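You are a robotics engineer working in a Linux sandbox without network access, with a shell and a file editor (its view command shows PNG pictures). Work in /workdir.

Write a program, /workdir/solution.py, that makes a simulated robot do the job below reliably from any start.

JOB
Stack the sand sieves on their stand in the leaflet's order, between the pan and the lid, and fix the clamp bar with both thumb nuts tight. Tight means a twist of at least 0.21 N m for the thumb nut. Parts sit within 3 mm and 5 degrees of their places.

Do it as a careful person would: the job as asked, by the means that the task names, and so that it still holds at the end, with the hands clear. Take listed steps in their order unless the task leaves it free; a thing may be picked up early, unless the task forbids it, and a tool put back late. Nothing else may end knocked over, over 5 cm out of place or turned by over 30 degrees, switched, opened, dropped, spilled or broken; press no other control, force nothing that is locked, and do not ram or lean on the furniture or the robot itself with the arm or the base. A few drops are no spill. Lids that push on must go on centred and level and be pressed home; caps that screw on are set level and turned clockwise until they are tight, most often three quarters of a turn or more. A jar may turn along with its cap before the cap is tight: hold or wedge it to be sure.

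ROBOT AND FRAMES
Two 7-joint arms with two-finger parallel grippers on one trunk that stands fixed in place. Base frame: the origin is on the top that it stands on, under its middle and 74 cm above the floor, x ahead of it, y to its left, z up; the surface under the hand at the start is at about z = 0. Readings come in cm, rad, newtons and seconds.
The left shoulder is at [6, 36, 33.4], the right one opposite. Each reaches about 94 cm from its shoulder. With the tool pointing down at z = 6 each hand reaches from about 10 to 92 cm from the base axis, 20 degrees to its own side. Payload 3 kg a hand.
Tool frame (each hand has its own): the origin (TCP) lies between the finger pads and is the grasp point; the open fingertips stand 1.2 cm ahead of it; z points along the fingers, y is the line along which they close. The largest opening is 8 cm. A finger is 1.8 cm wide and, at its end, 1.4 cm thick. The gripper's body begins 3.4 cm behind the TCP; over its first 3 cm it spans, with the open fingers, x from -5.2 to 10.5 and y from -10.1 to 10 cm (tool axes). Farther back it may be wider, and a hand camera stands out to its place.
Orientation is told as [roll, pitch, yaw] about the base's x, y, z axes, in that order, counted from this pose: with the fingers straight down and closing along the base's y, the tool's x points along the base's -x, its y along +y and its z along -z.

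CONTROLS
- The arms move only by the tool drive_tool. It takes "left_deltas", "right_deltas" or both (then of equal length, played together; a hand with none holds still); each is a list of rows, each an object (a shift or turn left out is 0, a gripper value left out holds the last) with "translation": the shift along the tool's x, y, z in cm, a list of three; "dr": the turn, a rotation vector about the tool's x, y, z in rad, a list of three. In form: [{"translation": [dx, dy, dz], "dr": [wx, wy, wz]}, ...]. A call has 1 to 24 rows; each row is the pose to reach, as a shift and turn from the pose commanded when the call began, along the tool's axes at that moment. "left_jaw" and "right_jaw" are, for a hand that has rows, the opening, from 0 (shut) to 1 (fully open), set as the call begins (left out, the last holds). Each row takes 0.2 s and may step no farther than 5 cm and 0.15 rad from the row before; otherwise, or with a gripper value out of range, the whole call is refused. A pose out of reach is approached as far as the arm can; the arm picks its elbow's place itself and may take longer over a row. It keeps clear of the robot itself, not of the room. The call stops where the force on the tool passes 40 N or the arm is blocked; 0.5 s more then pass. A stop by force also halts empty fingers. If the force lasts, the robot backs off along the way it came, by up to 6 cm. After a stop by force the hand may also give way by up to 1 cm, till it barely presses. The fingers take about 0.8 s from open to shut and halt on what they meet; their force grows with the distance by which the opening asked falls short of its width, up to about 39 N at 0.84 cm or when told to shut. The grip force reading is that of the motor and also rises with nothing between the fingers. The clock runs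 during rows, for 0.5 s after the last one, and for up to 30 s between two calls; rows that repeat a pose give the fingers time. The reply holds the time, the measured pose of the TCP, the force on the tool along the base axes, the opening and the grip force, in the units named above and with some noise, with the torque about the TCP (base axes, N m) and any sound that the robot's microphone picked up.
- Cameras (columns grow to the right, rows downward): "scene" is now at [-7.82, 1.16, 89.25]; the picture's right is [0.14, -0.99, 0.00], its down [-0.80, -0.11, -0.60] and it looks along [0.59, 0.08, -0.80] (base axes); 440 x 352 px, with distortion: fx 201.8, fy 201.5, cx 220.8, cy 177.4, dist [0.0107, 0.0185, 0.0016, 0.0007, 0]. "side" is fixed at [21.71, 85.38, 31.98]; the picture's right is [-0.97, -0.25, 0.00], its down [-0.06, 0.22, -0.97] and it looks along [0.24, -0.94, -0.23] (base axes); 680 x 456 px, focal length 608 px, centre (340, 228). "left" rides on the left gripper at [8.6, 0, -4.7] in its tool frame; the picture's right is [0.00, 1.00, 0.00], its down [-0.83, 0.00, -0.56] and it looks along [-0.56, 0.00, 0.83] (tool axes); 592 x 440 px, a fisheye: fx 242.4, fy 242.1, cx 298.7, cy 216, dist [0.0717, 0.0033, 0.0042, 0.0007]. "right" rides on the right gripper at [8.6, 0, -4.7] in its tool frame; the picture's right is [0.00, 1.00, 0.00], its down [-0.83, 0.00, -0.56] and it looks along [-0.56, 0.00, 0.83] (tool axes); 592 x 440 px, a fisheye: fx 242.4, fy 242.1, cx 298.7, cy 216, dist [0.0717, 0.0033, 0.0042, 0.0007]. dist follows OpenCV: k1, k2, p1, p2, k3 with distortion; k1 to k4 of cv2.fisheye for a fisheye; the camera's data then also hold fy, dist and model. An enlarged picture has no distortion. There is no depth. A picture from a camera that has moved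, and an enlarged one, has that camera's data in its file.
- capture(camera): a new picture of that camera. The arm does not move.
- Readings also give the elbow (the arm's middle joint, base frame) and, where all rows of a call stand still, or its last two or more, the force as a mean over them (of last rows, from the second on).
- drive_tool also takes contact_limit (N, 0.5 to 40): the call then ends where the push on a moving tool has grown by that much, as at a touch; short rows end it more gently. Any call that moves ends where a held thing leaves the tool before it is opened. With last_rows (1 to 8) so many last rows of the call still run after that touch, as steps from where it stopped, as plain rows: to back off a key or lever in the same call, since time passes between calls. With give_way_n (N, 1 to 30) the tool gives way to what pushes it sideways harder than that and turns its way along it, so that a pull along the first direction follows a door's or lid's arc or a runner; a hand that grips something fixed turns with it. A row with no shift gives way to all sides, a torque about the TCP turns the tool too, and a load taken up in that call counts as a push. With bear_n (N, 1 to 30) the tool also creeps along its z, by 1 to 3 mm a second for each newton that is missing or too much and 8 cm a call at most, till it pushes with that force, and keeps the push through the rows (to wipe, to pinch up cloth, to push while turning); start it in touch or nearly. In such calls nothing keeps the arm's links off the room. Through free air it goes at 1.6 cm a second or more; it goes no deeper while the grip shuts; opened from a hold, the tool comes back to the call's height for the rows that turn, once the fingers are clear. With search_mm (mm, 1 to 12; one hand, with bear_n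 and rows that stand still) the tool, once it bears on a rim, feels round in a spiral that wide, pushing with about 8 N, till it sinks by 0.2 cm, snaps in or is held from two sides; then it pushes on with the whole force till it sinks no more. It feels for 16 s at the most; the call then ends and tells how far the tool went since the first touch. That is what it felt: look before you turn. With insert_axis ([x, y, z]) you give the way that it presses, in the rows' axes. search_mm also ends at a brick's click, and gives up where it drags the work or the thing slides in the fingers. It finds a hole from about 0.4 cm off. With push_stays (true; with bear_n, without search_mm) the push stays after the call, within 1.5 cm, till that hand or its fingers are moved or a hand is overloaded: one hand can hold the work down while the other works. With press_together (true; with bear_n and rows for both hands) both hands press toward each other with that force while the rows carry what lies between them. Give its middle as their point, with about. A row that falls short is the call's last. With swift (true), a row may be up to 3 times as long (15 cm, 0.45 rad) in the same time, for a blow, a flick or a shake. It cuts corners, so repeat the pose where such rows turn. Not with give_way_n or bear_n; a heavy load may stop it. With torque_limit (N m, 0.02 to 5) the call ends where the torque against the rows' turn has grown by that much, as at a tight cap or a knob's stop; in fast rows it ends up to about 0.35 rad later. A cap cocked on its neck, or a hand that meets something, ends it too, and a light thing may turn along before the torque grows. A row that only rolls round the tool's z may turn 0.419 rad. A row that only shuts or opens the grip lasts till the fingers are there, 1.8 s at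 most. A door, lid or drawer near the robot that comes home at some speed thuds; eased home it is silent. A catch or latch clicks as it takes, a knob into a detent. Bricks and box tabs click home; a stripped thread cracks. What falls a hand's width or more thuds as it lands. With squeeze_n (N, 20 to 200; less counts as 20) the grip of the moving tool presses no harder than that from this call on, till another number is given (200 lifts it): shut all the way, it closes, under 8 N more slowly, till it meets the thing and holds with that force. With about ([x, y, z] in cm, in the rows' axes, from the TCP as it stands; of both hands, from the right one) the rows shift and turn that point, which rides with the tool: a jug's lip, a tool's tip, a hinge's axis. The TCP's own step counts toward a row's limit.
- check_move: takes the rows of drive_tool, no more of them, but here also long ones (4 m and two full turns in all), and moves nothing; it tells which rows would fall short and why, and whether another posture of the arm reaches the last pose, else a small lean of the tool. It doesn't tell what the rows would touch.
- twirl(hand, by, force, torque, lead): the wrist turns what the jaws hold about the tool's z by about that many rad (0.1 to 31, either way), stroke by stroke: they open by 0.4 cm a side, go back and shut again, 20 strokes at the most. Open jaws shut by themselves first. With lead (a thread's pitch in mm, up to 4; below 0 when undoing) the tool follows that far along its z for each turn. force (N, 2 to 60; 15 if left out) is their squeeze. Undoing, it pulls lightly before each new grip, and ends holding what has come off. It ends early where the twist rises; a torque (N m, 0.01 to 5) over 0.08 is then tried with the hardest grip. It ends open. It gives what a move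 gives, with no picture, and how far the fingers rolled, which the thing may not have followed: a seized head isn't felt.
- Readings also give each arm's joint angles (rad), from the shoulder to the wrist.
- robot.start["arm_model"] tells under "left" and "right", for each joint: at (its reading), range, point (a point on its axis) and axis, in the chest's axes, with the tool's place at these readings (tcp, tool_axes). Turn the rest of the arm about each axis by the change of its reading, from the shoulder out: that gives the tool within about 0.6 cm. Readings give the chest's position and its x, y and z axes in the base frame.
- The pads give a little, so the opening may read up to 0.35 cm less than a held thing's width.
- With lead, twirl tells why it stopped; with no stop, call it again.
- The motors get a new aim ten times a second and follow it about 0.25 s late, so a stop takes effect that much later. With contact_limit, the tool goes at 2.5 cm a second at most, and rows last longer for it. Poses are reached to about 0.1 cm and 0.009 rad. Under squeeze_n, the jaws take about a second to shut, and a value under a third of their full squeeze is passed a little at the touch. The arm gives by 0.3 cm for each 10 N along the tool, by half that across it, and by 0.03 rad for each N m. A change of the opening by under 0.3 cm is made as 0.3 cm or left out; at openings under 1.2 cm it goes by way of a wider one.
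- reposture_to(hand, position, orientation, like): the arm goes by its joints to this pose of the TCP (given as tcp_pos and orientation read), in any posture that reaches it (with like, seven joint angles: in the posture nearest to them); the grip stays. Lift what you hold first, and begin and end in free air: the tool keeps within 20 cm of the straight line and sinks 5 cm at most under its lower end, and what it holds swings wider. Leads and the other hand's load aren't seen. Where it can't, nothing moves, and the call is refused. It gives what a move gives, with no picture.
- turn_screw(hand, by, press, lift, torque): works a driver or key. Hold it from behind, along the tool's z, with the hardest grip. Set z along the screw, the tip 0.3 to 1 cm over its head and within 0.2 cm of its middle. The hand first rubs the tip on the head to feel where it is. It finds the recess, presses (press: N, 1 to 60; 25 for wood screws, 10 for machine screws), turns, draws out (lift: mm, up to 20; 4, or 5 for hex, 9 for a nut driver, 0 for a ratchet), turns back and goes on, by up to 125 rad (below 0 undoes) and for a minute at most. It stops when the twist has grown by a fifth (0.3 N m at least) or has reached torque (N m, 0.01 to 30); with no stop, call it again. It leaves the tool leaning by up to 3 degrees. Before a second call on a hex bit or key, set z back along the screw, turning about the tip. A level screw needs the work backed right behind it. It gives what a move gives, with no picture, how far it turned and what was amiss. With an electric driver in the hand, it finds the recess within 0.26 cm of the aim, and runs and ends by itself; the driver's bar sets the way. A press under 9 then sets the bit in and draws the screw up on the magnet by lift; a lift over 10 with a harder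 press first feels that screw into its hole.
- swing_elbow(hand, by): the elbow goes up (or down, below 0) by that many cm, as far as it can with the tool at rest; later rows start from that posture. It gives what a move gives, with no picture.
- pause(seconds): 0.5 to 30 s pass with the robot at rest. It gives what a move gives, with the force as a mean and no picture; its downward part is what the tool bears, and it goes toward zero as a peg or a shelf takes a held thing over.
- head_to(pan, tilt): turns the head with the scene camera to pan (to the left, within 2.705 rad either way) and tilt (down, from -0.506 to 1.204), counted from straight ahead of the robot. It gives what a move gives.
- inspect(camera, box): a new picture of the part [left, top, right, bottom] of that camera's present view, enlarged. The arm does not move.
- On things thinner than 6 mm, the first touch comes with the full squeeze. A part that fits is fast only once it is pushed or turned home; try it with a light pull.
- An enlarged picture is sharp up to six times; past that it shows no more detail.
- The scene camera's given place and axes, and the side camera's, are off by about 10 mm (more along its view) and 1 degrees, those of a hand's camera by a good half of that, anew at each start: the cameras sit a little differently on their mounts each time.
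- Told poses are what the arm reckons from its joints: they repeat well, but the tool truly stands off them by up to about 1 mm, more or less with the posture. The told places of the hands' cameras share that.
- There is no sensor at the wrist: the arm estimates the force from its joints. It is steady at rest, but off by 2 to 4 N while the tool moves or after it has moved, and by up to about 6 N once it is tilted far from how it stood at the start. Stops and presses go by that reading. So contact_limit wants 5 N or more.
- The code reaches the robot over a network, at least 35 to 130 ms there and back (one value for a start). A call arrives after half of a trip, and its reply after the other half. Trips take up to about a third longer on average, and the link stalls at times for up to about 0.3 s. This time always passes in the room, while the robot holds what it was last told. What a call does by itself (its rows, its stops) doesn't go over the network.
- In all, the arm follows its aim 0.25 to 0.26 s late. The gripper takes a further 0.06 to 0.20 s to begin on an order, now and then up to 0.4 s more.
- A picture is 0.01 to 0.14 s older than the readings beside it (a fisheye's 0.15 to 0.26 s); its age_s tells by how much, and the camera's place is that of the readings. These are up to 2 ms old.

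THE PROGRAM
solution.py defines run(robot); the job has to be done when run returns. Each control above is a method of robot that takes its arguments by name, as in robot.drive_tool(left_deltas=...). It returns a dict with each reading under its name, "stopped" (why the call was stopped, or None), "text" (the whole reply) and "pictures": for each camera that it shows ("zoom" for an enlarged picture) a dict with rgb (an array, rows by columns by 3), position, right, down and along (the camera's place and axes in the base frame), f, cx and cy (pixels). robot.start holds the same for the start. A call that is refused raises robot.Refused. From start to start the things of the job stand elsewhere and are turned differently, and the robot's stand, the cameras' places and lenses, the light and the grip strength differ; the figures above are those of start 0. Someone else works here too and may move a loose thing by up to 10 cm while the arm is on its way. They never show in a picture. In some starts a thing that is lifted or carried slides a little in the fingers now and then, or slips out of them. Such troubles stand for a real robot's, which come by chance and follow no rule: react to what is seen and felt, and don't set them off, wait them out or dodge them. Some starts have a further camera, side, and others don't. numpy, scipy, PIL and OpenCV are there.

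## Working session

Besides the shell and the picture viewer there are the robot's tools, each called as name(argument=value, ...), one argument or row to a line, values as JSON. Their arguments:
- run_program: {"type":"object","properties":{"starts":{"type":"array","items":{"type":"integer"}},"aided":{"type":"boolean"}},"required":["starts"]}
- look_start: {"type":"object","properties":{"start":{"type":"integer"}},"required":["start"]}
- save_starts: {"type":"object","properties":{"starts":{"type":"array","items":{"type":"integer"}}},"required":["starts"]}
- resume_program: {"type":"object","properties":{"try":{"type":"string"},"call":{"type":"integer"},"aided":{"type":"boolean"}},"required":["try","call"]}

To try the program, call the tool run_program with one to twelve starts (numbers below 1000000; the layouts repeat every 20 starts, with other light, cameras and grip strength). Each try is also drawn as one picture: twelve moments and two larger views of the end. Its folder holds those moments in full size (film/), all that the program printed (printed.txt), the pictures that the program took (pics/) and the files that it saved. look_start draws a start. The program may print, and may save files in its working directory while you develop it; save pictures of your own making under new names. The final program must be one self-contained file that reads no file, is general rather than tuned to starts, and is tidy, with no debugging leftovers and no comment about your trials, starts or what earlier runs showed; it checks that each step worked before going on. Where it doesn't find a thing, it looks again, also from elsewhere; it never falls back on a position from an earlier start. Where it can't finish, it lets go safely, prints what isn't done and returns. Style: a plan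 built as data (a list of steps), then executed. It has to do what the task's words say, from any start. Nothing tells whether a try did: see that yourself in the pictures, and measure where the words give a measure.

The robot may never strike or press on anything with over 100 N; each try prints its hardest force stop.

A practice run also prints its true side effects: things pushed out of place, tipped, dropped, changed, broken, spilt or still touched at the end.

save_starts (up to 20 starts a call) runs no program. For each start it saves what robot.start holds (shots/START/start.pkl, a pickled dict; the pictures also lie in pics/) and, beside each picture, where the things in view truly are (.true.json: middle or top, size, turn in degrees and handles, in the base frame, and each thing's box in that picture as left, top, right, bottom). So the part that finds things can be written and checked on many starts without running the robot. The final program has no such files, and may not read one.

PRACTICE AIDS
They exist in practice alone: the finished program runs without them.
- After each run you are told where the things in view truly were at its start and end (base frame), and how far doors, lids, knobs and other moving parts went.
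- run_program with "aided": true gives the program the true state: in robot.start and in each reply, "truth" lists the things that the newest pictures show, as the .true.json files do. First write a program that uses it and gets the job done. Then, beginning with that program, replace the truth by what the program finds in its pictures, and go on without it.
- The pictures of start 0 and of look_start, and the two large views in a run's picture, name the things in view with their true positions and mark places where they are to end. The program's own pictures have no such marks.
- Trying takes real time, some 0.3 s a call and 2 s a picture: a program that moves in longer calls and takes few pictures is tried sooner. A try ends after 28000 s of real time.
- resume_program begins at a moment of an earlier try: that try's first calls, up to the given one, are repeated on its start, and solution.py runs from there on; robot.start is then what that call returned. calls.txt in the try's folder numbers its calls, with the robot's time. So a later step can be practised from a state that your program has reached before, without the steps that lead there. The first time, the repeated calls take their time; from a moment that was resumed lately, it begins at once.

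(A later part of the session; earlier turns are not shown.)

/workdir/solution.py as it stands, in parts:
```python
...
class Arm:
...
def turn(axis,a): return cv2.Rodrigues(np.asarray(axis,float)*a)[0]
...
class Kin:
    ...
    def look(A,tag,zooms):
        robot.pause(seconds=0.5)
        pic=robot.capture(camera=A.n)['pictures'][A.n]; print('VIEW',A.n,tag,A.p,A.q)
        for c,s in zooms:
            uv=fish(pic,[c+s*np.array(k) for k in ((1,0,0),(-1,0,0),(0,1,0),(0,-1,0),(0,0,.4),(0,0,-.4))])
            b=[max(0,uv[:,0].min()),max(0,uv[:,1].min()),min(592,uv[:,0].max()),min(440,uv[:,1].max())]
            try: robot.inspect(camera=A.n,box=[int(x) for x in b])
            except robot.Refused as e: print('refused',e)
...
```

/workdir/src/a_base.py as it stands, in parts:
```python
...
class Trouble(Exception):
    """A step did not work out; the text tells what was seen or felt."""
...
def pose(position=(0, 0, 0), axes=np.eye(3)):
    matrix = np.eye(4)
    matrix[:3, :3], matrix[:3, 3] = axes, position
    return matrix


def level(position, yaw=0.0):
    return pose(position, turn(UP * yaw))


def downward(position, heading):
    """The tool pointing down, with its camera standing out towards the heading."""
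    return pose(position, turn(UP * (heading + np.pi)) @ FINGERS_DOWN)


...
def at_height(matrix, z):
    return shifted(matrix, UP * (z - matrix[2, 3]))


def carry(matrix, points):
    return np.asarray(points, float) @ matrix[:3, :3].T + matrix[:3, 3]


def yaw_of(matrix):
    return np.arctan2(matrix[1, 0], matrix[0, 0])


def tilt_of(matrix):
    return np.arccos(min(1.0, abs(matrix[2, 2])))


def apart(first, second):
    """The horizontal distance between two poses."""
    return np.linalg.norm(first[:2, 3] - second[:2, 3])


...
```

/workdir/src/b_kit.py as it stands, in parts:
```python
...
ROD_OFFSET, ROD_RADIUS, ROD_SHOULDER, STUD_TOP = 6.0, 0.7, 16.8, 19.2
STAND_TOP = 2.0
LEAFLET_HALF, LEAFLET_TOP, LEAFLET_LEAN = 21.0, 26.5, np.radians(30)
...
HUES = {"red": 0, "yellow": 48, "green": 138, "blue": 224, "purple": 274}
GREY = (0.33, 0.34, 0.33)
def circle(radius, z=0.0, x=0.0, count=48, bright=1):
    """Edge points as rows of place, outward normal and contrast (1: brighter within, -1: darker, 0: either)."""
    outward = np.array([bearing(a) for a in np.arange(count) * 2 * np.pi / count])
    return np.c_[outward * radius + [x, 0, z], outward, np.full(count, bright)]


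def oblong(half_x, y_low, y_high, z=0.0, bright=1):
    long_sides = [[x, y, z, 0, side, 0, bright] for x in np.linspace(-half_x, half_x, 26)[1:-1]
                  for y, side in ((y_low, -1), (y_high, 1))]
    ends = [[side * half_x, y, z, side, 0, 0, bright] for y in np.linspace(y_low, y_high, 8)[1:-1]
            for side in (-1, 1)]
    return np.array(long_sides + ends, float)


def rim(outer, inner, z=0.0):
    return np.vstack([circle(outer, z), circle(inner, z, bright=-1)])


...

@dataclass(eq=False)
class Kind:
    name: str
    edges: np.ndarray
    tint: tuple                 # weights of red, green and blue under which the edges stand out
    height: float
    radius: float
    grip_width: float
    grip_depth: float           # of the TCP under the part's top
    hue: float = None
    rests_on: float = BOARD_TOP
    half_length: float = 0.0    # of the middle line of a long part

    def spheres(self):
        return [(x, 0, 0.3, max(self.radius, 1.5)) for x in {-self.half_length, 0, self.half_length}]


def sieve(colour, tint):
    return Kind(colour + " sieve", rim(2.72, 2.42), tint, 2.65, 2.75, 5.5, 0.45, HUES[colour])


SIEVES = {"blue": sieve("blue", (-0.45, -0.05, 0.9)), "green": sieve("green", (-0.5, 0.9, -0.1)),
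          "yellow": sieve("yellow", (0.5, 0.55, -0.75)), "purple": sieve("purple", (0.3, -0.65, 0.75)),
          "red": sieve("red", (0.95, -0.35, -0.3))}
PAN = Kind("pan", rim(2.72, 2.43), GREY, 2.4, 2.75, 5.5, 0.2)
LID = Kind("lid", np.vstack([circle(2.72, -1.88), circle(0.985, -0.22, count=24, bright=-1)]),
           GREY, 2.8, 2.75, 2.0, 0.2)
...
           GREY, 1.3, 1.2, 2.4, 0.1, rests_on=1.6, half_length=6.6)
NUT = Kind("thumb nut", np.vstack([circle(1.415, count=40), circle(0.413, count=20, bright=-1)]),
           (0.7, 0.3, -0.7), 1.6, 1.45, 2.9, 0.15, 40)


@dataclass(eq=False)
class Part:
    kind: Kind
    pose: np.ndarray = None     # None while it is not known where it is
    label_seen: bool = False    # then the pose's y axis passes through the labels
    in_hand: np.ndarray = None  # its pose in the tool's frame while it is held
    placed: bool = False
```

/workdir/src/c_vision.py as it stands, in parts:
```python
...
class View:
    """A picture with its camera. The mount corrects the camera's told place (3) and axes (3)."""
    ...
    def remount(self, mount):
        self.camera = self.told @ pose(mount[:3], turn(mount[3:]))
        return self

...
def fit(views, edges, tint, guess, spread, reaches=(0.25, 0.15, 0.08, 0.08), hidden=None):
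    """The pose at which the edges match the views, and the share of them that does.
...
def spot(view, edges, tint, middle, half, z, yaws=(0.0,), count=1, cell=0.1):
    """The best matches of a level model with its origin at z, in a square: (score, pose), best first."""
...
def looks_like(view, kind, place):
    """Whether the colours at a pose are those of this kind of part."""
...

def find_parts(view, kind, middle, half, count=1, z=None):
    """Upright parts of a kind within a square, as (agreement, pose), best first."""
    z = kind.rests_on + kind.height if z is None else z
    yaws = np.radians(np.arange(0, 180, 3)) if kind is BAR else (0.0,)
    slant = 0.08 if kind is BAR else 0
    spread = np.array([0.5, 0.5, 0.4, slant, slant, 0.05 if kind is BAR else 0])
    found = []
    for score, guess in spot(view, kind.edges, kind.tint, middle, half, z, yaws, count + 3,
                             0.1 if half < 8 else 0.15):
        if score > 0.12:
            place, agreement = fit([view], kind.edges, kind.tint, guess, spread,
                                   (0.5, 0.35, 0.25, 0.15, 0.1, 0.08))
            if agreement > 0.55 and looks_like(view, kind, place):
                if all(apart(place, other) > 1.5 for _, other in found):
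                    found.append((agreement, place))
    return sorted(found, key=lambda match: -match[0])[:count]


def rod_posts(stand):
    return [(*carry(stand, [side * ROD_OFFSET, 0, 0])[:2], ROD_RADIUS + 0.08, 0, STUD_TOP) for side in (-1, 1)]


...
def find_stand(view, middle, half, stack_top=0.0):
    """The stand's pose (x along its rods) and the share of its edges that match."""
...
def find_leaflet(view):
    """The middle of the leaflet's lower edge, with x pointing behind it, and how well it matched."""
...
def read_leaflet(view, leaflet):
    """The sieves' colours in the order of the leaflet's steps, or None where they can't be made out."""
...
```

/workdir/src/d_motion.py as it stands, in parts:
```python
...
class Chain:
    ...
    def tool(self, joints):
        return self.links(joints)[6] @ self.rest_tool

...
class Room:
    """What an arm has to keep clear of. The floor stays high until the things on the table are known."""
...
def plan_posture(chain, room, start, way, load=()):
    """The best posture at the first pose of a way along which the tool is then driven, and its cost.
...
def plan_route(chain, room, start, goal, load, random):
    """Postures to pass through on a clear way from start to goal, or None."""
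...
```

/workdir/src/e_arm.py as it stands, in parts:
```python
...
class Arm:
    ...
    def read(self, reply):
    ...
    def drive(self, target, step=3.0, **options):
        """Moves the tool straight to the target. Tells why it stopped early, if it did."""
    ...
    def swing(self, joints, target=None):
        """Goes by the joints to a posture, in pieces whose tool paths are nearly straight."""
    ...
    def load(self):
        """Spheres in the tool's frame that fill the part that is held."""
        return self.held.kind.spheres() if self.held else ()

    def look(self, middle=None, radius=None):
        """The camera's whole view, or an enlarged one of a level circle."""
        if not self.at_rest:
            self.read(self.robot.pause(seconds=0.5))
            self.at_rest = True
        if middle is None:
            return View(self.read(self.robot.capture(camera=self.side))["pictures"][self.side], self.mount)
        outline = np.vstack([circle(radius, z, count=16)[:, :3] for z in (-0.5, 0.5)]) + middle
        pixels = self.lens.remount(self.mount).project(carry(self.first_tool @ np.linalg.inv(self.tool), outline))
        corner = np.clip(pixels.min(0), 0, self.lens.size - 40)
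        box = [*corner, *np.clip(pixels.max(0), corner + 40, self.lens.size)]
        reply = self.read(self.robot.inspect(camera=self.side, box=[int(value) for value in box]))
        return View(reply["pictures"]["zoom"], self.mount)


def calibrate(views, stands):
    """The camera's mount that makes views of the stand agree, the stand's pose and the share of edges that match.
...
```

```bash
cd /workdir && python3 - <<'E'
p='/workdir/src/b_kit.py'; s=open(p).read()
old=s[s.index("@dataclass(eq=False)\nclass Kind"):]
new='''@dataclass(eq=False)
class Kind:
    name: str
    edges: np.ndarray
    tint: tuple                 # weights of red, green and blue under which the edges stand out
    lying_top: float            # the height of its top as it lies on a board
    rise: float                 # what it adds to the stack's height
    radius: float
    grip_width: float
    grip_depth: float           # of the TCP under the part's top
    hue: float = None
    half_length: float = 0.0    # of the middle line of a long part

    def spheres(self):
        return [(x, 0, 0.3, max(self.radius, 1.5)) for x in {-self.half_length, 0, self.half_length}]


def sieve(colour, tint):
    return Kind(colour + " sieve", rim(2.72, 2.42), tint, 3.55, 2.05, 2.75, 5.5, 0.45, HUES[colour])


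SIEVES = {"blue": sieve("blue", (-0.45, -0.05, 0.9)), "green": sieve("green", (-0.5, 0.9, -0.1)),
          "yellow": sieve("yellow", (0.5, 0.55, -0.75)), "purple": sieve("purple", (0.3, -0.65, 0.75)),
          "red": sieve("red", (0.95, -0.35, -0.3))}
PAN = Kind("pan", rim(2.72, 2.43), GREY, 3.3, 2.4, 2.75, 5.5, 0.2)
LID = Kind("lid", np.vstack([circle(2.72, -1.88), circle(0.985, -0.22, count=24, bright=-1)]),
           GREY, 3.7, 2.2, 2.75, 2.0, 0.2)
BAR = Kind("clamp bar", np.vstack([oblong(7.58, -1.18, 1.18, bright=0)]
                                  + [circle(0.48, 0, side * ROD_OFFSET, 28, -1) for side in (-1, 1)]),
           GREY, 2.9, 1.3, 1.2, 2.4, 0.1, half_length=6.6)
NUT = Kind("thumb nut", np.vstack([circle(1.415, count=40), circle(0.413, count=20, bright=-1)]),
           (0.7, 0.3, -0.7), 2.5, 1.6, 1.45, 2.9, 0.15, 40)


@dataclass(eq=False)
class Part:
    kind: Kind
    pose: np.ndarray
    label_seen: bool = False    # then the pose's y axis passes through a sieve's labels
    in_hand: np.ndarray = None  # its pose in the tool's frame while it is held

    def outline(self):
        """Points along its middle line; the part lies within its radius of them."""
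        return carry(self.pose, [[x, 0, 0] for x in np.linspace(-1, 1, 9) * self.kind.half_length])


'''
s=s.replace(old,new); open(p,'w').write(s)
p='/workdir/src/c_vision.py'; s=open(p).read()
old=s[s.index("def find_parts"):s.index("def rod_posts")]
new='''def candidates(view, kind, middle, half, z, count):
    """Poses in a square where a part of this kind may lie, the likeliest first."""
    yaws = np.radians(np.arange(0, 180, 2)) if kind is BAR else (0.0,)
    matches = spot(view, kind.edges, kind.tint, middle, half, z, yaws, count, 0.1 if half < 8 else 0.15)
    return [place for score, place in matches if score > 0.12]


def find_part(view, kind, guess, half, hidden=None):
    """The pose of a part that lies upright within so many cm of the guess, or None."""
    slant = 0.08 if kind is BAR else 0
    spread = np.array([0.5, 0.5, 0.5, slant, slant, 0.05 if kind is BAR else 0])
    fits = [fit([view], kind.edges, kind.tint, place, spread, (0.5, 0.35, 0.25, 0.15, 0.1, 0.08), hidden)
            for place in candidates(view, kind, guess[:2, 3], half, guess[2, 3], 3)]
    fits = [(agreement, place) for place, agreement in fits if agreement > 0.55 and looks_like(view, kind, place)]
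    return max(fits, key=lambda match: match[0])[1] if fits else None


'''
s=s.replace(old,new); open(p,'w').write(s)
E
cat > src/f_job.py <<'E'
# ---------------------------------------------------------------- the job

TRAVEL_FLOOR = 3.8
HOVER = 24.0
PASSING_ANGLE = np.radians(28.5)    # between the line of the rods and a hand that fits between them
LOOKOUTS = [(37, 28, 180), (36, 22, 0), (38, 4, 180), (40, 45, 180), (46, 30, 90)]


class Job:
    def __init__(self, robot):
        self.robot = robot
        self.left, self.right = self.arms = [Arm(robot, side) for side in ("left", "right")]
        self.room = Room()
        self.random = np.random.default_rng(0)
        self.order = None
        self.wanted = [PAN, *SIEVES.values(), LID, BAR, NUT, NUT]
        self.loose, self.stack = [], []

    # ---- getting about

    def other(self, arm):
        return self.right if arm is self.left else self.left

    def parking(self, arm):
        place = downward((36, 46 * arm.sign, 50), np.pi)
        return plan_posture(arm.chain, Room(), arm.chain.rest, [place])[0], place

    def plan_way(self, arm, way, load=None):
        """The posture in which to begin a way, and its cost, with the other arm parked."""
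        other = self.other(arm)
        room = replace(self.room, other_arm=other.chain.spheres(self.parking(other)[0]))
        return plan_posture(arm.chain, room, arm.joints, way, arm.load() if load is None else load)

    def back_out(self, arm):
        while arm.way_out:
            arm.drive(arm.way_out.pop())

    def swing_to(self, arm, joints, target):
        self.back_out(arm)
        other = self.other(arm)
        room = replace(self.room, other_arm=other.chain.spheres(other.joints, other.load()))
        for _ in range(3):
            route = plan_route(arm.chain, room, arm.joints, joints, arm.load(), self.random)
            try:
                for stop in route or []:
                    arm.swing(stop, target if stop is joints else None)
            except self.robot.Refused:
                continue
            if route:
                return
        raise Trouble(f"the {arm.side} arm found no clear route to {target[:3, 3].round(1)}")

    def park(self, arm):
        if not arm.parked:
            self.swing_to(arm, *self.parking(arm))
            arm.parked = True

    def travel(self, arm, joints, target):
        self.park(self.other(arm))
        self.swing_to(arm, joints, target)

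    def visit(self, arm, target):
        """Takes the hand to a pose in free air; tells whether it is in reach."""
        joints, cost = self.plan_way(arm, [target])
        if np.isfinite(cost):
            self.travel(arm, joints, target)
        return np.isfinite(cost)

    def clear_hands(self):
        for arm in self.arms:
            arm.drive(at_height(arm.aim, max(arm.aim[2, 3], self.room.floor + 8)))
        for arm in self.arms:
            self.park(arm)

    # ---- finding things

    def stack_top(self):
        return self.stack[-1].pose[2, 3] if self.stack else STAND_TOP

    def search_stand(self, arm):
        for x, y, heading in [(38, 4, 180), (36, 0, 0), *LOOKOUTS]:
            if self.visit(arm, downward((x, y * arm.sign, 33), np.radians(heading))):
                stand, agreement = find_stand(arm.look(), (x - 4, y * arm.sign), 24, self.stack and self.stack_top())
                if agreement > 0.4:
                    stand, agreement = find_stand(arm.look(carry(stand, 2 * UP), 9), stand[:2, 3], 3,
                                                  self.stack and self.stack_top())
                if agreement > 0.6:
                    self.room.stand = at_height(stand, 0)
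                    return
        raise Trouble("the stand is nowhere to be seen")

    def calibrate_camera(self, arm):
        """Finds how the hand's camera sits, from views of the stand all round and from aside."""
        if self.room.stand is None:
            self.search_stand(arm)
        middle = self.room.stand[:3, 3]
        inward = np.arctan2(*(arm.chain.shoulder - middle)[1::-1])
        views, stands = [], []
        for heading, aside, z in [(0, (0, 0), 32), (-100, (0, 0), 24), (-10, (-9, 7), 27), (0, (-6, -9), 30),
                                  (100, (0, 0), 24), (180, (0, 0), 24)]:
            place = middle + turn(UP * inward) @ [*aside, z]
            if self.visit(arm, downward(place, inward + np.radians(heading) * arm.sign)):
                view = arm.look(middle + 2 * UP, 7.5).remount(np.zeros(6))
                stand, agreement = find_stand(view, middle[:2], 3)
                if agreement > 0.6:
                    views.append(view)
                    stands.append(stand)
        agreement = 0
        if len(views) >= 4:
            mount, stand, agreement = calibrate(views, stands)
        if agreement < 0.6:
            self.room.stand = None
            raise Trouble(f"the {arm.side} camera's views of the stand do not agree")
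        arm.mount, self.room.stand = mount, stand

    def study_leaflet(self):
        arm = self.right
        for y in (-6, -22, 10):
            facing = downward((40, y, 36), np.pi) @ pose(axes=turn([0, -0.6, 0]))
            if self.visit(arm, facing):
                view = arm.look()
                leaflet, score = find_leaflet(view)
                self.order = read_leaflet(view, leaflet) if score > 0.7 else None
                if self.order:
                    self.room.leaflet, self.room.floor = leaflet, TRAVEL_FLOOR
                    return
        raise Trouble("the leaflet could not be read")

    def may_lie_at(self, place):
        behind, aside, _ = carry(np.linalg.inv(self.room.leaflet), place[:3, 3])
        return apart(place, self.room.stand) > 4 and (behind < 0 or abs(aside) > LEAFLET_HALF)

    def survey(self, arm, kinds):
        """Notes the parts of these kinds that the camera shows from where it is."""
        whole = arm.look()
        middle = carry(arm.tool, [-3, 0, 0])[:2]
        for kind in dict.fromkeys(kinds):
            found = []
            for guess in candidates(whole, kind, middle, min(26, arm.tool[2, 3] + 6), kind.lying_top, 8):
                if len(found) < self.wanted.count(kind) and self.may_lie_at(guess) and looks_like(whole, kind, guess):
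                    place = find_part(arm.look(guess[:3, 3], kind.radius + kind.half_length + 2), kind, guess, 1.5)
                    if place is not None and all(apart(place, part.pose) > kind.radius for part in found):
                        found.append(Part(kind, place))
            earlier = [part for part in self.loose if part.kind is kind
                       and all(apart(part.pose, new.pose) > 2 for new in found)]
            self.loose = [part for part in self.loose if part.kind is not kind]
            self.loose += (found + earlier)[:self.wanted.count(kind)]

    def missing(self, kinds):
        return [kind for kind in kinds if sum(part.kind is kind for part in self.loose) < self.wanted.count(kind)]

    def search_parts(self, kinds, first_arm):
        for x, y, heading in LOOKOUTS:
            for arm in (first_arm, self.other(first_arm)):
                if self.missing(kinds) and self.visit(arm, downward((x, y * arm.sign, 28), np.radians(heading) * arm.sign)):
                    self.survey(arm, self.missing(kinds))
        if self.missing(kinds):
            raise Trouble("not found: " + ", ".join(kind.name for kind in self.missing(kinds)))

    def find_parts(self):
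        self.search_parts([PAN, LID, BAR, NUT], self.right)
        self.search_parts(list(SIEVES.values()), self.left)


E
cat > dev/x1.py <<'E'
import time, pickle
np.set_printoptions(precision=2,suppress=True,linewidth=200)
def run(robot):
    j=Job(robot); t0=time.time()
    def say(*a): print('%.0f'%(time.time()-t0),*a)
    j.clear_hands(); say('parked')
    j.search_stand(j.left); say('stand',j.room.stand[:3,3],np.degrees(yaw_of(j.room.stand)))
    j.room.floor=20
    for a in (j.left,j.right):
        j.calibrate_camera(a); say(a.side,a.mount[:3],np.degrees(a.mount[3:]),j.room.stand[:3,3],np.degrees(yaw_of(j.room.stand)))
    try: j.study_leaflet(); say(j.order,carry(j.room.leaflet,[9.65,0,0]),np.degrees(yaw_of(j.room.leaflet)))
    except Trouble as e:
        say(e); j.room.leaflet=level((50,0,0)); j.room.floor=3.8
    try: j.find_parts()
    except Trouble as e: say(e)
    for p in j.loose: say(p.kind.name,p.pose[:3,3],np.degrees([yaw_of(p.pose),tilt_of(p.pose)]))
    print('MOUNTS',[a.mount.round(5).tolist() for a in j.arms])
E
cat > dev/build.sh <<'E'
#!/bin/bash
cd /workdir; cat src/*.py "$@" > solution.py; python3 -m py_compile solution.py && wc -l solution.py
E
chmod +x dev/build.sh; dev/build.sh dev/x1.py
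```

```text
916 solution.py
```

run_program(
  starts=[0,1],
)

```text
start 0: the program crashed; ended at 9 s after 7 calls; force stops 0; side effects: none; picture: runs/009_start0/film.png
truly, at the start (base frame, cm): sieve stand middle [34.8, 1.3, 9.6], turned -100.0 degrees; sieve pan middle [27.3, -26.3, 2.1], turned -69.0 degrees; blue sieve middle [45.4, 20.8, 2.2], turned -17.0 degrees; green sieve middle [31.1, 34.3, 2.2], turned -92.0 degrees; yellow sieve middle [43.5, 35.7, 2.2], turned -150.0 degrees; purple sieve middle [30.5, 20.3, 2.2], turned -92.0 degrees; red sieve middle [37.8, 27.0, 2.2], turned -92.0 degrees; sieve lid middle [31.6, -37.5, 2.3], turned -69.0 degrees; clamp bar middle [42.6, -26.9, 2.3], turned -69.0 degrees; thumb nut middle [34.7, -25.1, 1.7], turned -69.0 degrees; thumb nut middle [39.0, -33.6, 1.7], turned -152.0 degrees; sieve leaflet middle [62.6, -6.5, 13.3], turned -90.0 degrees; clamp board middle [35.1, -29.8, 1.0], turned -69.0 degrees; sieve board middle [37.8, 27.0, 0.5], turned -92.0 degrees
truly, at the end (base frame, cm): sieve stand middle [34.8, 1.3, 9.6], turned -100.0 degrees; sieve pan middle [27.3, -26.3, 2.1], turned -69.0 degrees; blue sieve middle [45.4, 20.8, 2.2], turned -17.0 degrees; green sieve middle [31.1, 34.3, 2.2], turned -92.0 degrees; yellow sieve middle [43.5, 35.7, 2.2], turned -150.0 degrees; purple sieve middle [30.5, 20.3, 2.2], turned -92.0 degrees; red sieve middle [37.8, 27.0, 2.2], turned -92.0 degrees; sieve lid middle [31.6, -37.5, 2.3], turned -69.0 degrees; clamp bar middle [42.6, -26.9, 2.3], turned -69.0 degrees; thumb nut middle [34.7, -25.1, 1.7], turned -69.0 degrees; thumb nut middle [39.0, -33.6, 1.7], turned -152.0 degrees; sieve leaflet middle [62.6, -6.5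, 13.3], turned -90.0 degrees; sieve board middle [37.8, 27.0, 0.5], turned -92.0 degrees
4 parked
Traceback (most recent call last):
  File "solution.py", line 906, in run
    j.search_stand(j.left); say('stand',j.room.stand[:3,3],np.degrees(yaw_of(j.room.stand)))
    ~~~~~~~~~~~~~~^^^^^^^^
  File "solution.py", line 818, in search_stand
    stand, agreement = find_stand(arm.look(), (x - 4, y * arm.sign), 24, self.stack and self.stack_top())
                                  ~~~~~~~~^^
  File "solution.py", line 697, in look
    return View(self.read(self.robot.capture(camera=self.side))["pictures"][self.side], self.mount)
                ~~~~~~~~~^^^^^^^^^^^^^^^^^^^^^^^^^^^^^^^^^^^^^^
  File "solution.py", line 638, in read
    axes = Rotation.from_euler("xyz", reading("orientation")).as_matrix() @ FINGERS_DOWN
                                      ~~~~~~~^^^^^^^^^^^^^^^
  File "solution.py", line 636, in reading
    return np.array(reply[f"{self.side}_{name}"])
                    ~~~~~^^^^^^^^^^^^^^^^^^^^^^^
KeyError: 'left_orientation'

start 1: the program crashed; ended at 9 s after 7 calls; force stops 0; side effects: none; picture: runs/009_start1/film.png
truly, at the start (base frame, cm): sieve stand middle [24.2, -8.8, 9.6], turned -121.0 degrees; sieve pan middle [25.9, -31.9, 2.1], turned 169.0 degrees; blue sieve middle [35.6, 10.9, 2.2], turned -85.0 degrees; green sieve middle [21.4, 24.2, 2.2], turned -85.0 degrees; yellow sieve middle [34.3, 25.9, 2.2], turned -85.0 degrees; purple sieve middle [22.6, 10.2, 2.2], turned -85.0 degrees; red sieve middle [29.0, 17.9, 2.2], turned -85.0 degrees; sieve lid middle [22.2, -45.2, 2.3], turned 163.0 degrees; clamp bar middle [38.4, -39.6, 2.3], turned -93.0 degrees; thumb nut middle [31.9, -34.8, 1.7], turned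 -93.0 degrees; thumb nut middle [31.4, -43.8, 1.7], turned -93.0 degrees; sieve leaflet middle [56.3, -10.6, 13.3], turned -93.0 degrees; clamp board middle [30.4, -39.2, 1.0], turned -93.0 degrees
truly, at the end (base frame, cm): sieve stand middle [24.2, -8.8, 9.6], turned -121.0 degrees; sieve pan middle [25.9, -31.9, 2.1], turned 169.0 degrees; blue sieve middle [35.6, 10.9, 2.2], turned -85.0 degrees; green sieve middle [21.4, 24.2, 2.2], turned -85.0 degrees; yellow sieve middle [34.3, 25.9, 2.2], turned -85.0 degrees; purple sieve middle [22.6, 10.2, 2.2], turned -85.0 degrees; red sieve middle [29.0, 17.9, 2.2], turned -85.0 degrees; sieve lid middle [22.2, -45.2, 2.3], turned 163.0 degrees; clamp bar middle [38.4, -39.6, 2.3], turned -93.0 degrees; thumb nut middle [31.9, -34.8, 1.7], turned -93.0 degrees; thumb nut middle [31.4, -43.8, 1.7], turned -93.0 degrees; sieve leaflet middle [56.3, -10.6, 13.3], turned -93.0 degrees; sieve board middle [29.0, 17.9, 0.5], turned -85.0 degrees
4 parked
Traceback (most recent call last):
  File "solution.py", line 906, in run
    j.search_stand(j.left); say('stand',j.room.stand[:3,3],np.degrees(yaw_of(j.room.stand)))
    ~~~~~~~~~~~~~~^^^^^^^^
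  File "solution.py", line 818, in search_stand
    stand, agreement = find_stand(arm.look(), (x - 4, y * arm.sign), 24, self.stack and self.stack_top())
                                  ~~~~~~~~^^
  File "solution.py", line 697, in look
    return View(self.read(self.robot.capture(camera=self.side))["pictures"][self.side], self.mount)
                ~~~~~~~~~^^^^^^^^^^^^^^^^^^^^^^^^^^^^^^^^^^^^^^
  File "solution.py", line 638, in read
    axes = Rotation.from_euler("xyz", reading("orientation")).as_matrix() @ FINGERS_DOWN
                                      ~~~~~~~^^^^^^^^^^^^^^^
  File "solution.py", line 636, in reading
    return np.array(reply[f"{self.side}_{name}"])
                    ~~~~~^^^^^^^^^^^^^^^^^^^^^^^
KeyError: 'left_orientation'
```

```bash
cd /workdir && python3 - <<'E'
p='/workdir/src/e_arm.py'; s=open(p).read()
s=s.replace('View(self.read(self.robot.capture(camera=self.side))["pictures"]','View(self.robot.capture(camera=self.side)["pictures"]')
s=s.replace('reply = self.read(self.robot.inspect(camera=self.side, box=[int(value) for value in box]))','reply = self.robot.inspect(camera=self.side, box=[int(value) for value in box])')
open(p,'w').write(s)
E
dev/build.sh dev/x1.py
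```

```text
916 solution.py
```

run_program(
  starts=[0,1],
)

```text
start 0: the program ran to its end; ended at 90 s after 65 calls; force stops 0; side effects: none; picture: runs/010_start0/film.png
truly, at the start (base frame, cm): sieve stand middle [34.8, 1.3, 9.6], turned -100.0 degrees; sieve pan middle [27.3, -26.3, 2.1], turned -69.0 degrees; blue sieve middle [45.4, 20.8, 2.2], turned -17.0 degrees; green sieve middle [31.1, 34.3, 2.2], turned -92.0 degrees; yellow sieve middle [43.5, 35.7, 2.2], turned -150.0 degrees; purple sieve middle [30.5, 20.3, 2.2], turned -92.0 degrees; red sieve middle [37.8, 27.0, 2.2], turned -92.0 degrees; sieve lid middle [31.6, -37.5, 2.3], turned -69.0 degrees; clamp bar middle [42.6, -26.9, 2.3], turned -69.0 degrees; thumb nut middle [34.7, -25.1, 1.7], turned -69.0 degrees; thumb nut middle [39.0, -33.6, 1.7], turned -152.0 degrees; sieve leaflet middle [62.6, -6.5, 13.3], turned -90.0 degrees; clamp board middle [35.1, -29.8, 1.0], turned -69.0 degrees; sieve board middle [37.8, 27.0, 0.5], turned -92.0 degrees
truly, at the end (base frame, cm): sieve stand middle [34.8, 1.3, 9.6], turned -100.0 degrees; sieve pan middle [27.3, -26.3, 2.1], turned -69.0 degrees; blue sieve middle [45.4, 20.8, 2.2], turned -17.0 degrees; green sieve middle [31.1, 34.3, 2.2], turned -92.0 degrees; yellow sieve middle [43.5, 35.7, 2.2], turned -150.0 degrees; purple sieve middle [30.5, 20.3, 2.2], turned -92.0 degrees; red sieve middle [37.8, 27.0, 2.2], turned -92.0 degrees; sieve lid middle [31.6, -37.5, 2.3], turned -69.0 degrees; clamp bar middle [42.6, -26.9, 2.3], turned -69.0 degrees; thumb nut middle [34.7, -25.1, 1.7], turned -69.0 degrees; thumb nut middle [39.0, -33.6, 1.7], turned -152.0 degrees; sieve board middle [37.8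, 27.0, 0.5], turned -92.0 degrees
4 parked
11 stand [34.64  0.86  0.  ] -99.71471794344028
46 left [-0.13  0.16  0.93] [0.71 0.9  0.24] [34.85  1.3  -0.01] -99.43958150443746
95 right [-0.25  0.36 -0.05] [ 0.89  0.15 -0.5 ] [34.74  1.34  0.  ] -99.37994406394598
106 ['blue', 'green', 'yellow', 'purple', 'red'] [62.65 -6.5   0.  ] 0.0
138 pan [ 27.3 -26.3   3.4] [-0.  0.]
138 lid [ 31.58 -37.44   3.7 ] [0. 0.]
138 clamp bar [ 42.51 -26.85   2.78] [111.06   0.27]
138 thumb nut [ 34.52 -25.12   2.95] [-0.  0.]
138 thumb nut [ 38.78 -33.49   2.88] [0. 0.]
138 blue sieve [45.29 20.91  3.79] [-0.  0.]
138 green sieve [31.1  34.3   3.64] [-0.  0.]
138 yellow sieve [43.34 35.65  3.73] [0. 0.]
138 purple sieve [30.52 20.44  3.71] [0. 0.]
138 red sieve [37.73 27.08  3.74] [0. 0.]
MOUNTS [[-0.12671, 0.1598, 0.93031, 0.01247, 0.01571, 0.00421], [-0.25338, 0.36212, -0.05471, 0.01551, 0.00268, -0.00873]]

start 1: the program crashed; ended at 17 s after 17 calls; force stops 0; side effects: none; picture: runs/010_start1/film.png
truly, at the start (base frame, cm): sieve stand middle [24.2, -8.8, 9.6], turned -121.0 degrees; sieve pan middle [25.9, -31.9, 2.1], turned 169.0 degrees; blue sieve middle [35.6, 10.9, 2.2], turned -85.0 degrees; green sieve middle [21.4, 24.2, 2.2], turned -85.0 degrees; yellow sieve middle [34.3, 25.9, 2.2], turned -85.0 degrees; purple sieve middle [22.6, 10.2, 2.2], turned -85.0 degrees; red sieve middle [29.0, 17.9, 2.2], turned -85.0 degrees; sieve lid middle [22.2, -45.2, 2.3], turned 163.0 degrees; clamp bar middle [38.4, -39.6, 2.3], turned -93.0 degrees; thumb nut middle [31.9, -34.8, 1.7], turned -93.0 degrees; thumb nut middle [31.4, -43.8, 1.7], turned -93.0 degrees; sieve leaflet middle [56.3, -10.6, 13.3], turned -93.0 degrees; clamp board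 middle [30.4, -39.2, 1.0], turned -93.0 degrees
truly, at the end (base frame, cm): sieve stand middle [24.2, -8.8, 9.6], turned -121.0 degrees; sieve pan middle [25.9, -31.9, 2.1], turned 169.0 degrees; blue sieve middle [35.6, 10.9, 2.2], turned -85.0 degrees; green sieve middle [21.4, 24.2, 2.2], turned -85.0 degrees; yellow sieve middle [34.3, 25.9, 2.2], turned -85.0 degrees; purple sieve middle [22.6, 10.2, 2.2], turned -85.0 degrees; red sieve middle [29.0, 17.9, 2.2], turned -85.0 degrees; sieve lid middle [22.2, -45.2, 2.3], turned 163.0 degrees; clamp bar middle [38.4, -39.6, 2.3], turned -93.0 degrees; thumb nut middle [31.9, -34.8, 1.7], turned -93.0 degrees; thumb nut middle [31.4, -43.8, 1.7], turned -93.0 degrees; sieve leaflet middle [56.3, -10.6, 13.3], turned -93.0 degrees; sieve board middle [29.0, 17.9, 0.5], turned -85.0 degrees; clamp board middle [30.4, -39.2, 1.0], turned -93.0 degrees
5 parked
11 stand [24.   -8.89  0.  ] -121.011803037758
Traceback (most recent call last):
  File "solution.py", line 909, in run
    j.calibrate_camera(a); say(a.side,a.mount[:3],np.degrees(a.mount[3:]),j.room.stand[:3,3],np.degrees(yaw_of(j.room.stand)))
    ~~~~~~~~~~~~~~~~~~^^^
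  File "solution.py", line 837, in calibrate_camera
    if self.visit(arm, downward(place, inward + np.radians(heading) * arm.sign)):
       ~~~~~~~~~~^^^^^^^^^^^^^^^^^^^^^^^^^^^^^^^^^^^^^^^^^^^^^^^^^^^^^^^^^^^^^^^
  File "solution.py", line 801, in visit
    self.travel(arm, joints, target)
    ~~~~~~~~~~~^^^^^^^^^^^^^^^^^^^^^
  File "solution.py", line 795, in travel
    self.swing_to(arm, joints, target)
    ~~~~~~~~~~~~~^^^^^^^^^^^^^^^^^^^^^
  File "solution.py", line 786, in swing_to
    raise Trouble(f"the {arm.side} arm found no clear route to {target[:3, 3].round(1)}")
<run_path>.Trouble: the left arm found no clear route to [ 20.9 -19.9  27. ]
```

```bash
cd /workdir && cat > dev/logger.py <<'E'
import time, pickle, json
np.set_printoptions(precision=2,suppress=True,linewidth=220)
T0=time.time()
LOG=open('log.txt','w')
def log(*a): print('%.0f'%(time.time()-T0),*a,file=LOG,flush=True)
def say(*a): print('%.0f'%(time.time()-T0),*a); log('SAY',*a)
class Logged:
    def __init__(s,r): s.r=r; s.start=r.start; s.Refused=r.Refused; s.n=0; s.last=None
    def __getattr__(s,name):
        f=getattr(s.r,name)
        def call(**k):
            s.n+=1
            short={a:(np.round(v[-1]['translation'],2).tolist(),np.round(v[-1].get('dr',[0]),3).tolist(),len(v)) if a.endswith('deltas') else np.round(v,2).tolist() if isinstance(v,(list,float)) else v for a,v in k.items()}
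            try: rep=f(**k)
            except s.Refused as e:
                log(s.n,name,short,'REFUSED',e); raise
            side=k.get('hand') or ('left' if 'left_deltas' in k else 'right' if 'right_deltas' in k else None)
            odd=[l for l in rep['text'].split('\n') if not l.startswith(('left_','right_','chest','head','time'))]
            if 'truth' in rep: s.truth=rep['truth']
            extra=''
            if side and side+'_tcp_pos' in rep: extra='t%.1f p%s o%s q%s F%s T%s w%s'%(rep['time'],rep[side+'_tcp_pos'],rep[side+'_orientation'],np.array(rep[side+'_joint angles']),rep[side+'_force'],rep[side+'_ft_torque'],rep[side+'_opening'])
            log(s.n,name,short,'->',extra,odd if name not in('inspect','capture') else '')
            return rep
        return call
E
sed -i 's/^import time, pickle$//; s/j=Job(robot); t0=time.time()/j=Job(Logged(robot))/; /def say/d' dev/x1.py; dev/build.sh dev/logger.py dev/x1.py
```

```text
939 solution.py
```

run_program(
  starts=[1],
)

```text
start 1: the program crashed; ended at 18 s after 17 calls; force stops 0; side effects: none; picture: runs/011_start1/film.png
truly, at the start (base frame, cm): sieve stand middle [24.2, -8.8, 9.6], turned -121.0 degrees; sieve pan middle [25.9, -31.9, 2.1], turned 169.0 degrees; blue sieve middle [35.6, 10.9, 2.2], turned -85.0 degrees; green sieve middle [21.4, 24.2, 2.2], turned -85.0 degrees; yellow sieve middle [34.3, 25.9, 2.2], turned -85.0 degrees; purple sieve middle [22.6, 10.2, 2.2], turned -85.0 degrees; red sieve middle [29.0, 17.9, 2.2], turned -85.0 degrees; sieve lid middle [22.2, -45.2, 2.3], turned 163.0 degrees; clamp bar middle [38.4, -39.6, 2.3], turned -93.0 degrees; thumb nut middle [31.9, -34.8, 1.7], turned -93.0 degrees; thumb nut middle [31.4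, -43.8, 1.7], turned -93.0 degrees; sieve leaflet middle [56.3, -10.6, 13.3], turned -93.0 degrees; clamp board middle [30.4, -39.2, 1.0], turned -93.0 degrees
truly, at the end (base frame, cm): sieve stand middle [24.2, -8.8, 9.6], turned -121.0 degrees; sieve pan middle [25.9, -31.9, 2.1], turned 169.0 degrees; blue sieve middle [35.6, 10.9, 2.2], turned -85.0 degrees; green sieve middle [21.4, 24.2, 2.2], turned -85.0 degrees; yellow sieve middle [34.3, 25.9, 2.2], turned -85.0 degrees; purple sieve middle [22.6, 10.2, 2.2], turned -85.0 degrees; red sieve middle [29.0, 17.9, 2.2], turned -85.0 degrees; sieve lid middle [22.2, -45.2, 2.3], turned 163.0 degrees; clamp bar middle [38.4, -39.6, 2.3], turned -93.0 degrees; thumb nut middle [31.9, -34.8, 1.7], turned -93.0 degrees; thumb nut middle [31.4, -43.8, 1.7], turned -93.0 degrees; sieve leaflet middle [56.3, -10.6, 13.3], turned -93.0 degrees; sieve board middle [29.0, 17.9, 0.5], turned -85.0 degrees; clamp board middle [30.4, -39.2, 1.0], turned -93.0 degrees
7 parked
15 stand [24.02 -8.92  0.  ] -121.05187059661895
Traceback (most recent call last):
  File "solution.py", line 932, in run
    j.calibrate_camera(a); say(a.side,a.mount[:3],np.degrees(a.mount[3:]),j.room.stand[:3,3],np.degrees(yaw_of(j.room.stand)))
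    ~~~~~~~~~~~~~~~~~~^^^
  File "solution.py", line 837, in calibrate_camera
    if self.visit(arm, downward(place, inward + np.radians(heading) * arm.sign)):
       ~~~~~~~~~~^^^^^^^^^^^^^^^^^^^^^^^^^^^^^^^^^^^^^^^^^^^^^^^^^^^^^^^^^^^^^^^
  File "solution.py", line 801, in visit
    self.travel(arm, joints, target)
    ~~~~~~~~~~~^^^^^^^^^^^^^^^^^^^^^
  File "solution.py", line 795, in travel
    self.swing_to(arm, joints, target)
    ~~~~~~~~~~~~~^^^^^^^^^^^^^^^^^^^^^
  File "solution.py", line 786, in swing_to
    raise Trouble(f"the {arm.side} arm found no clear route to {target[:3, 3].round(1)}")
<run_path>.Trouble: the left arm found no clear route to [ 20.9 -19.9  27. ]
```

```bash
cd /workdir && ls runs/011_start1; cut -c1-420 runs/011_start1/log.txt | tail -8
```

```text
calls.txt
film
film.png
log.txt
pics
printed.txt
solution.py
19 10 pause {'seconds': 0.5} ->  []
20 11 inspect {'camera': 'left', 'box': [245, 75, 350, 177]} ->  
24 12 reposture_to {'hand': 'left', 'position': [24.02, -8.92, 24.0], 'orientation': [0.0, 0.0, -2.93], 'like': [0.85, -0.07, 0.34, 2.4, 0.03, 0.8, -1.77]} -> t16.4 p[24.02, -8.94, 23.93] o[-0.001, 0.0, -2.938] q[ 0.96 -0.06  0.23  2.4   0.02  0.81 -1.76] F[-1.9, -0.7, 1.6] T[0.04, -0.15, 0.21] w8.01 []
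25 13 pause {'seconds': 0.5} ->  []
27 14 inspect {'camera': 'left', 'box': [232, 79, 365, 203]} ->  
27 15 reposture_to {'hand': 'left', 'position': [20.88, -19.88, 27.0], 'orientation': [0.0, 0.0, -1.36], 'like': [0.5, 0.23, 0.85, 2.03, -0.21, 0.96, 0.09]} REFUSED it found no way there; nothing moved
27 16 reposture_to {'hand': 'left', 'position': [20.88, -19.88, 27.0], 'orientation': [0.0, 0.0, -1.36], 'like': [0.5, 0.23, 0.85, 2.03, -0.21, 0.96, 0.09]} REFUSED it found no way there; nothing moved
28 17 reposture_to {'hand': 'left', 'position': [20.88, -19.88, 27.0], 'orientation': [0.0, 0.0, -1.36], 'like': [0.5, 0.23, 0.85, 2.03, -0.21, 0.96, 0.09]} REFUSED it found no way there; nothing moved
```

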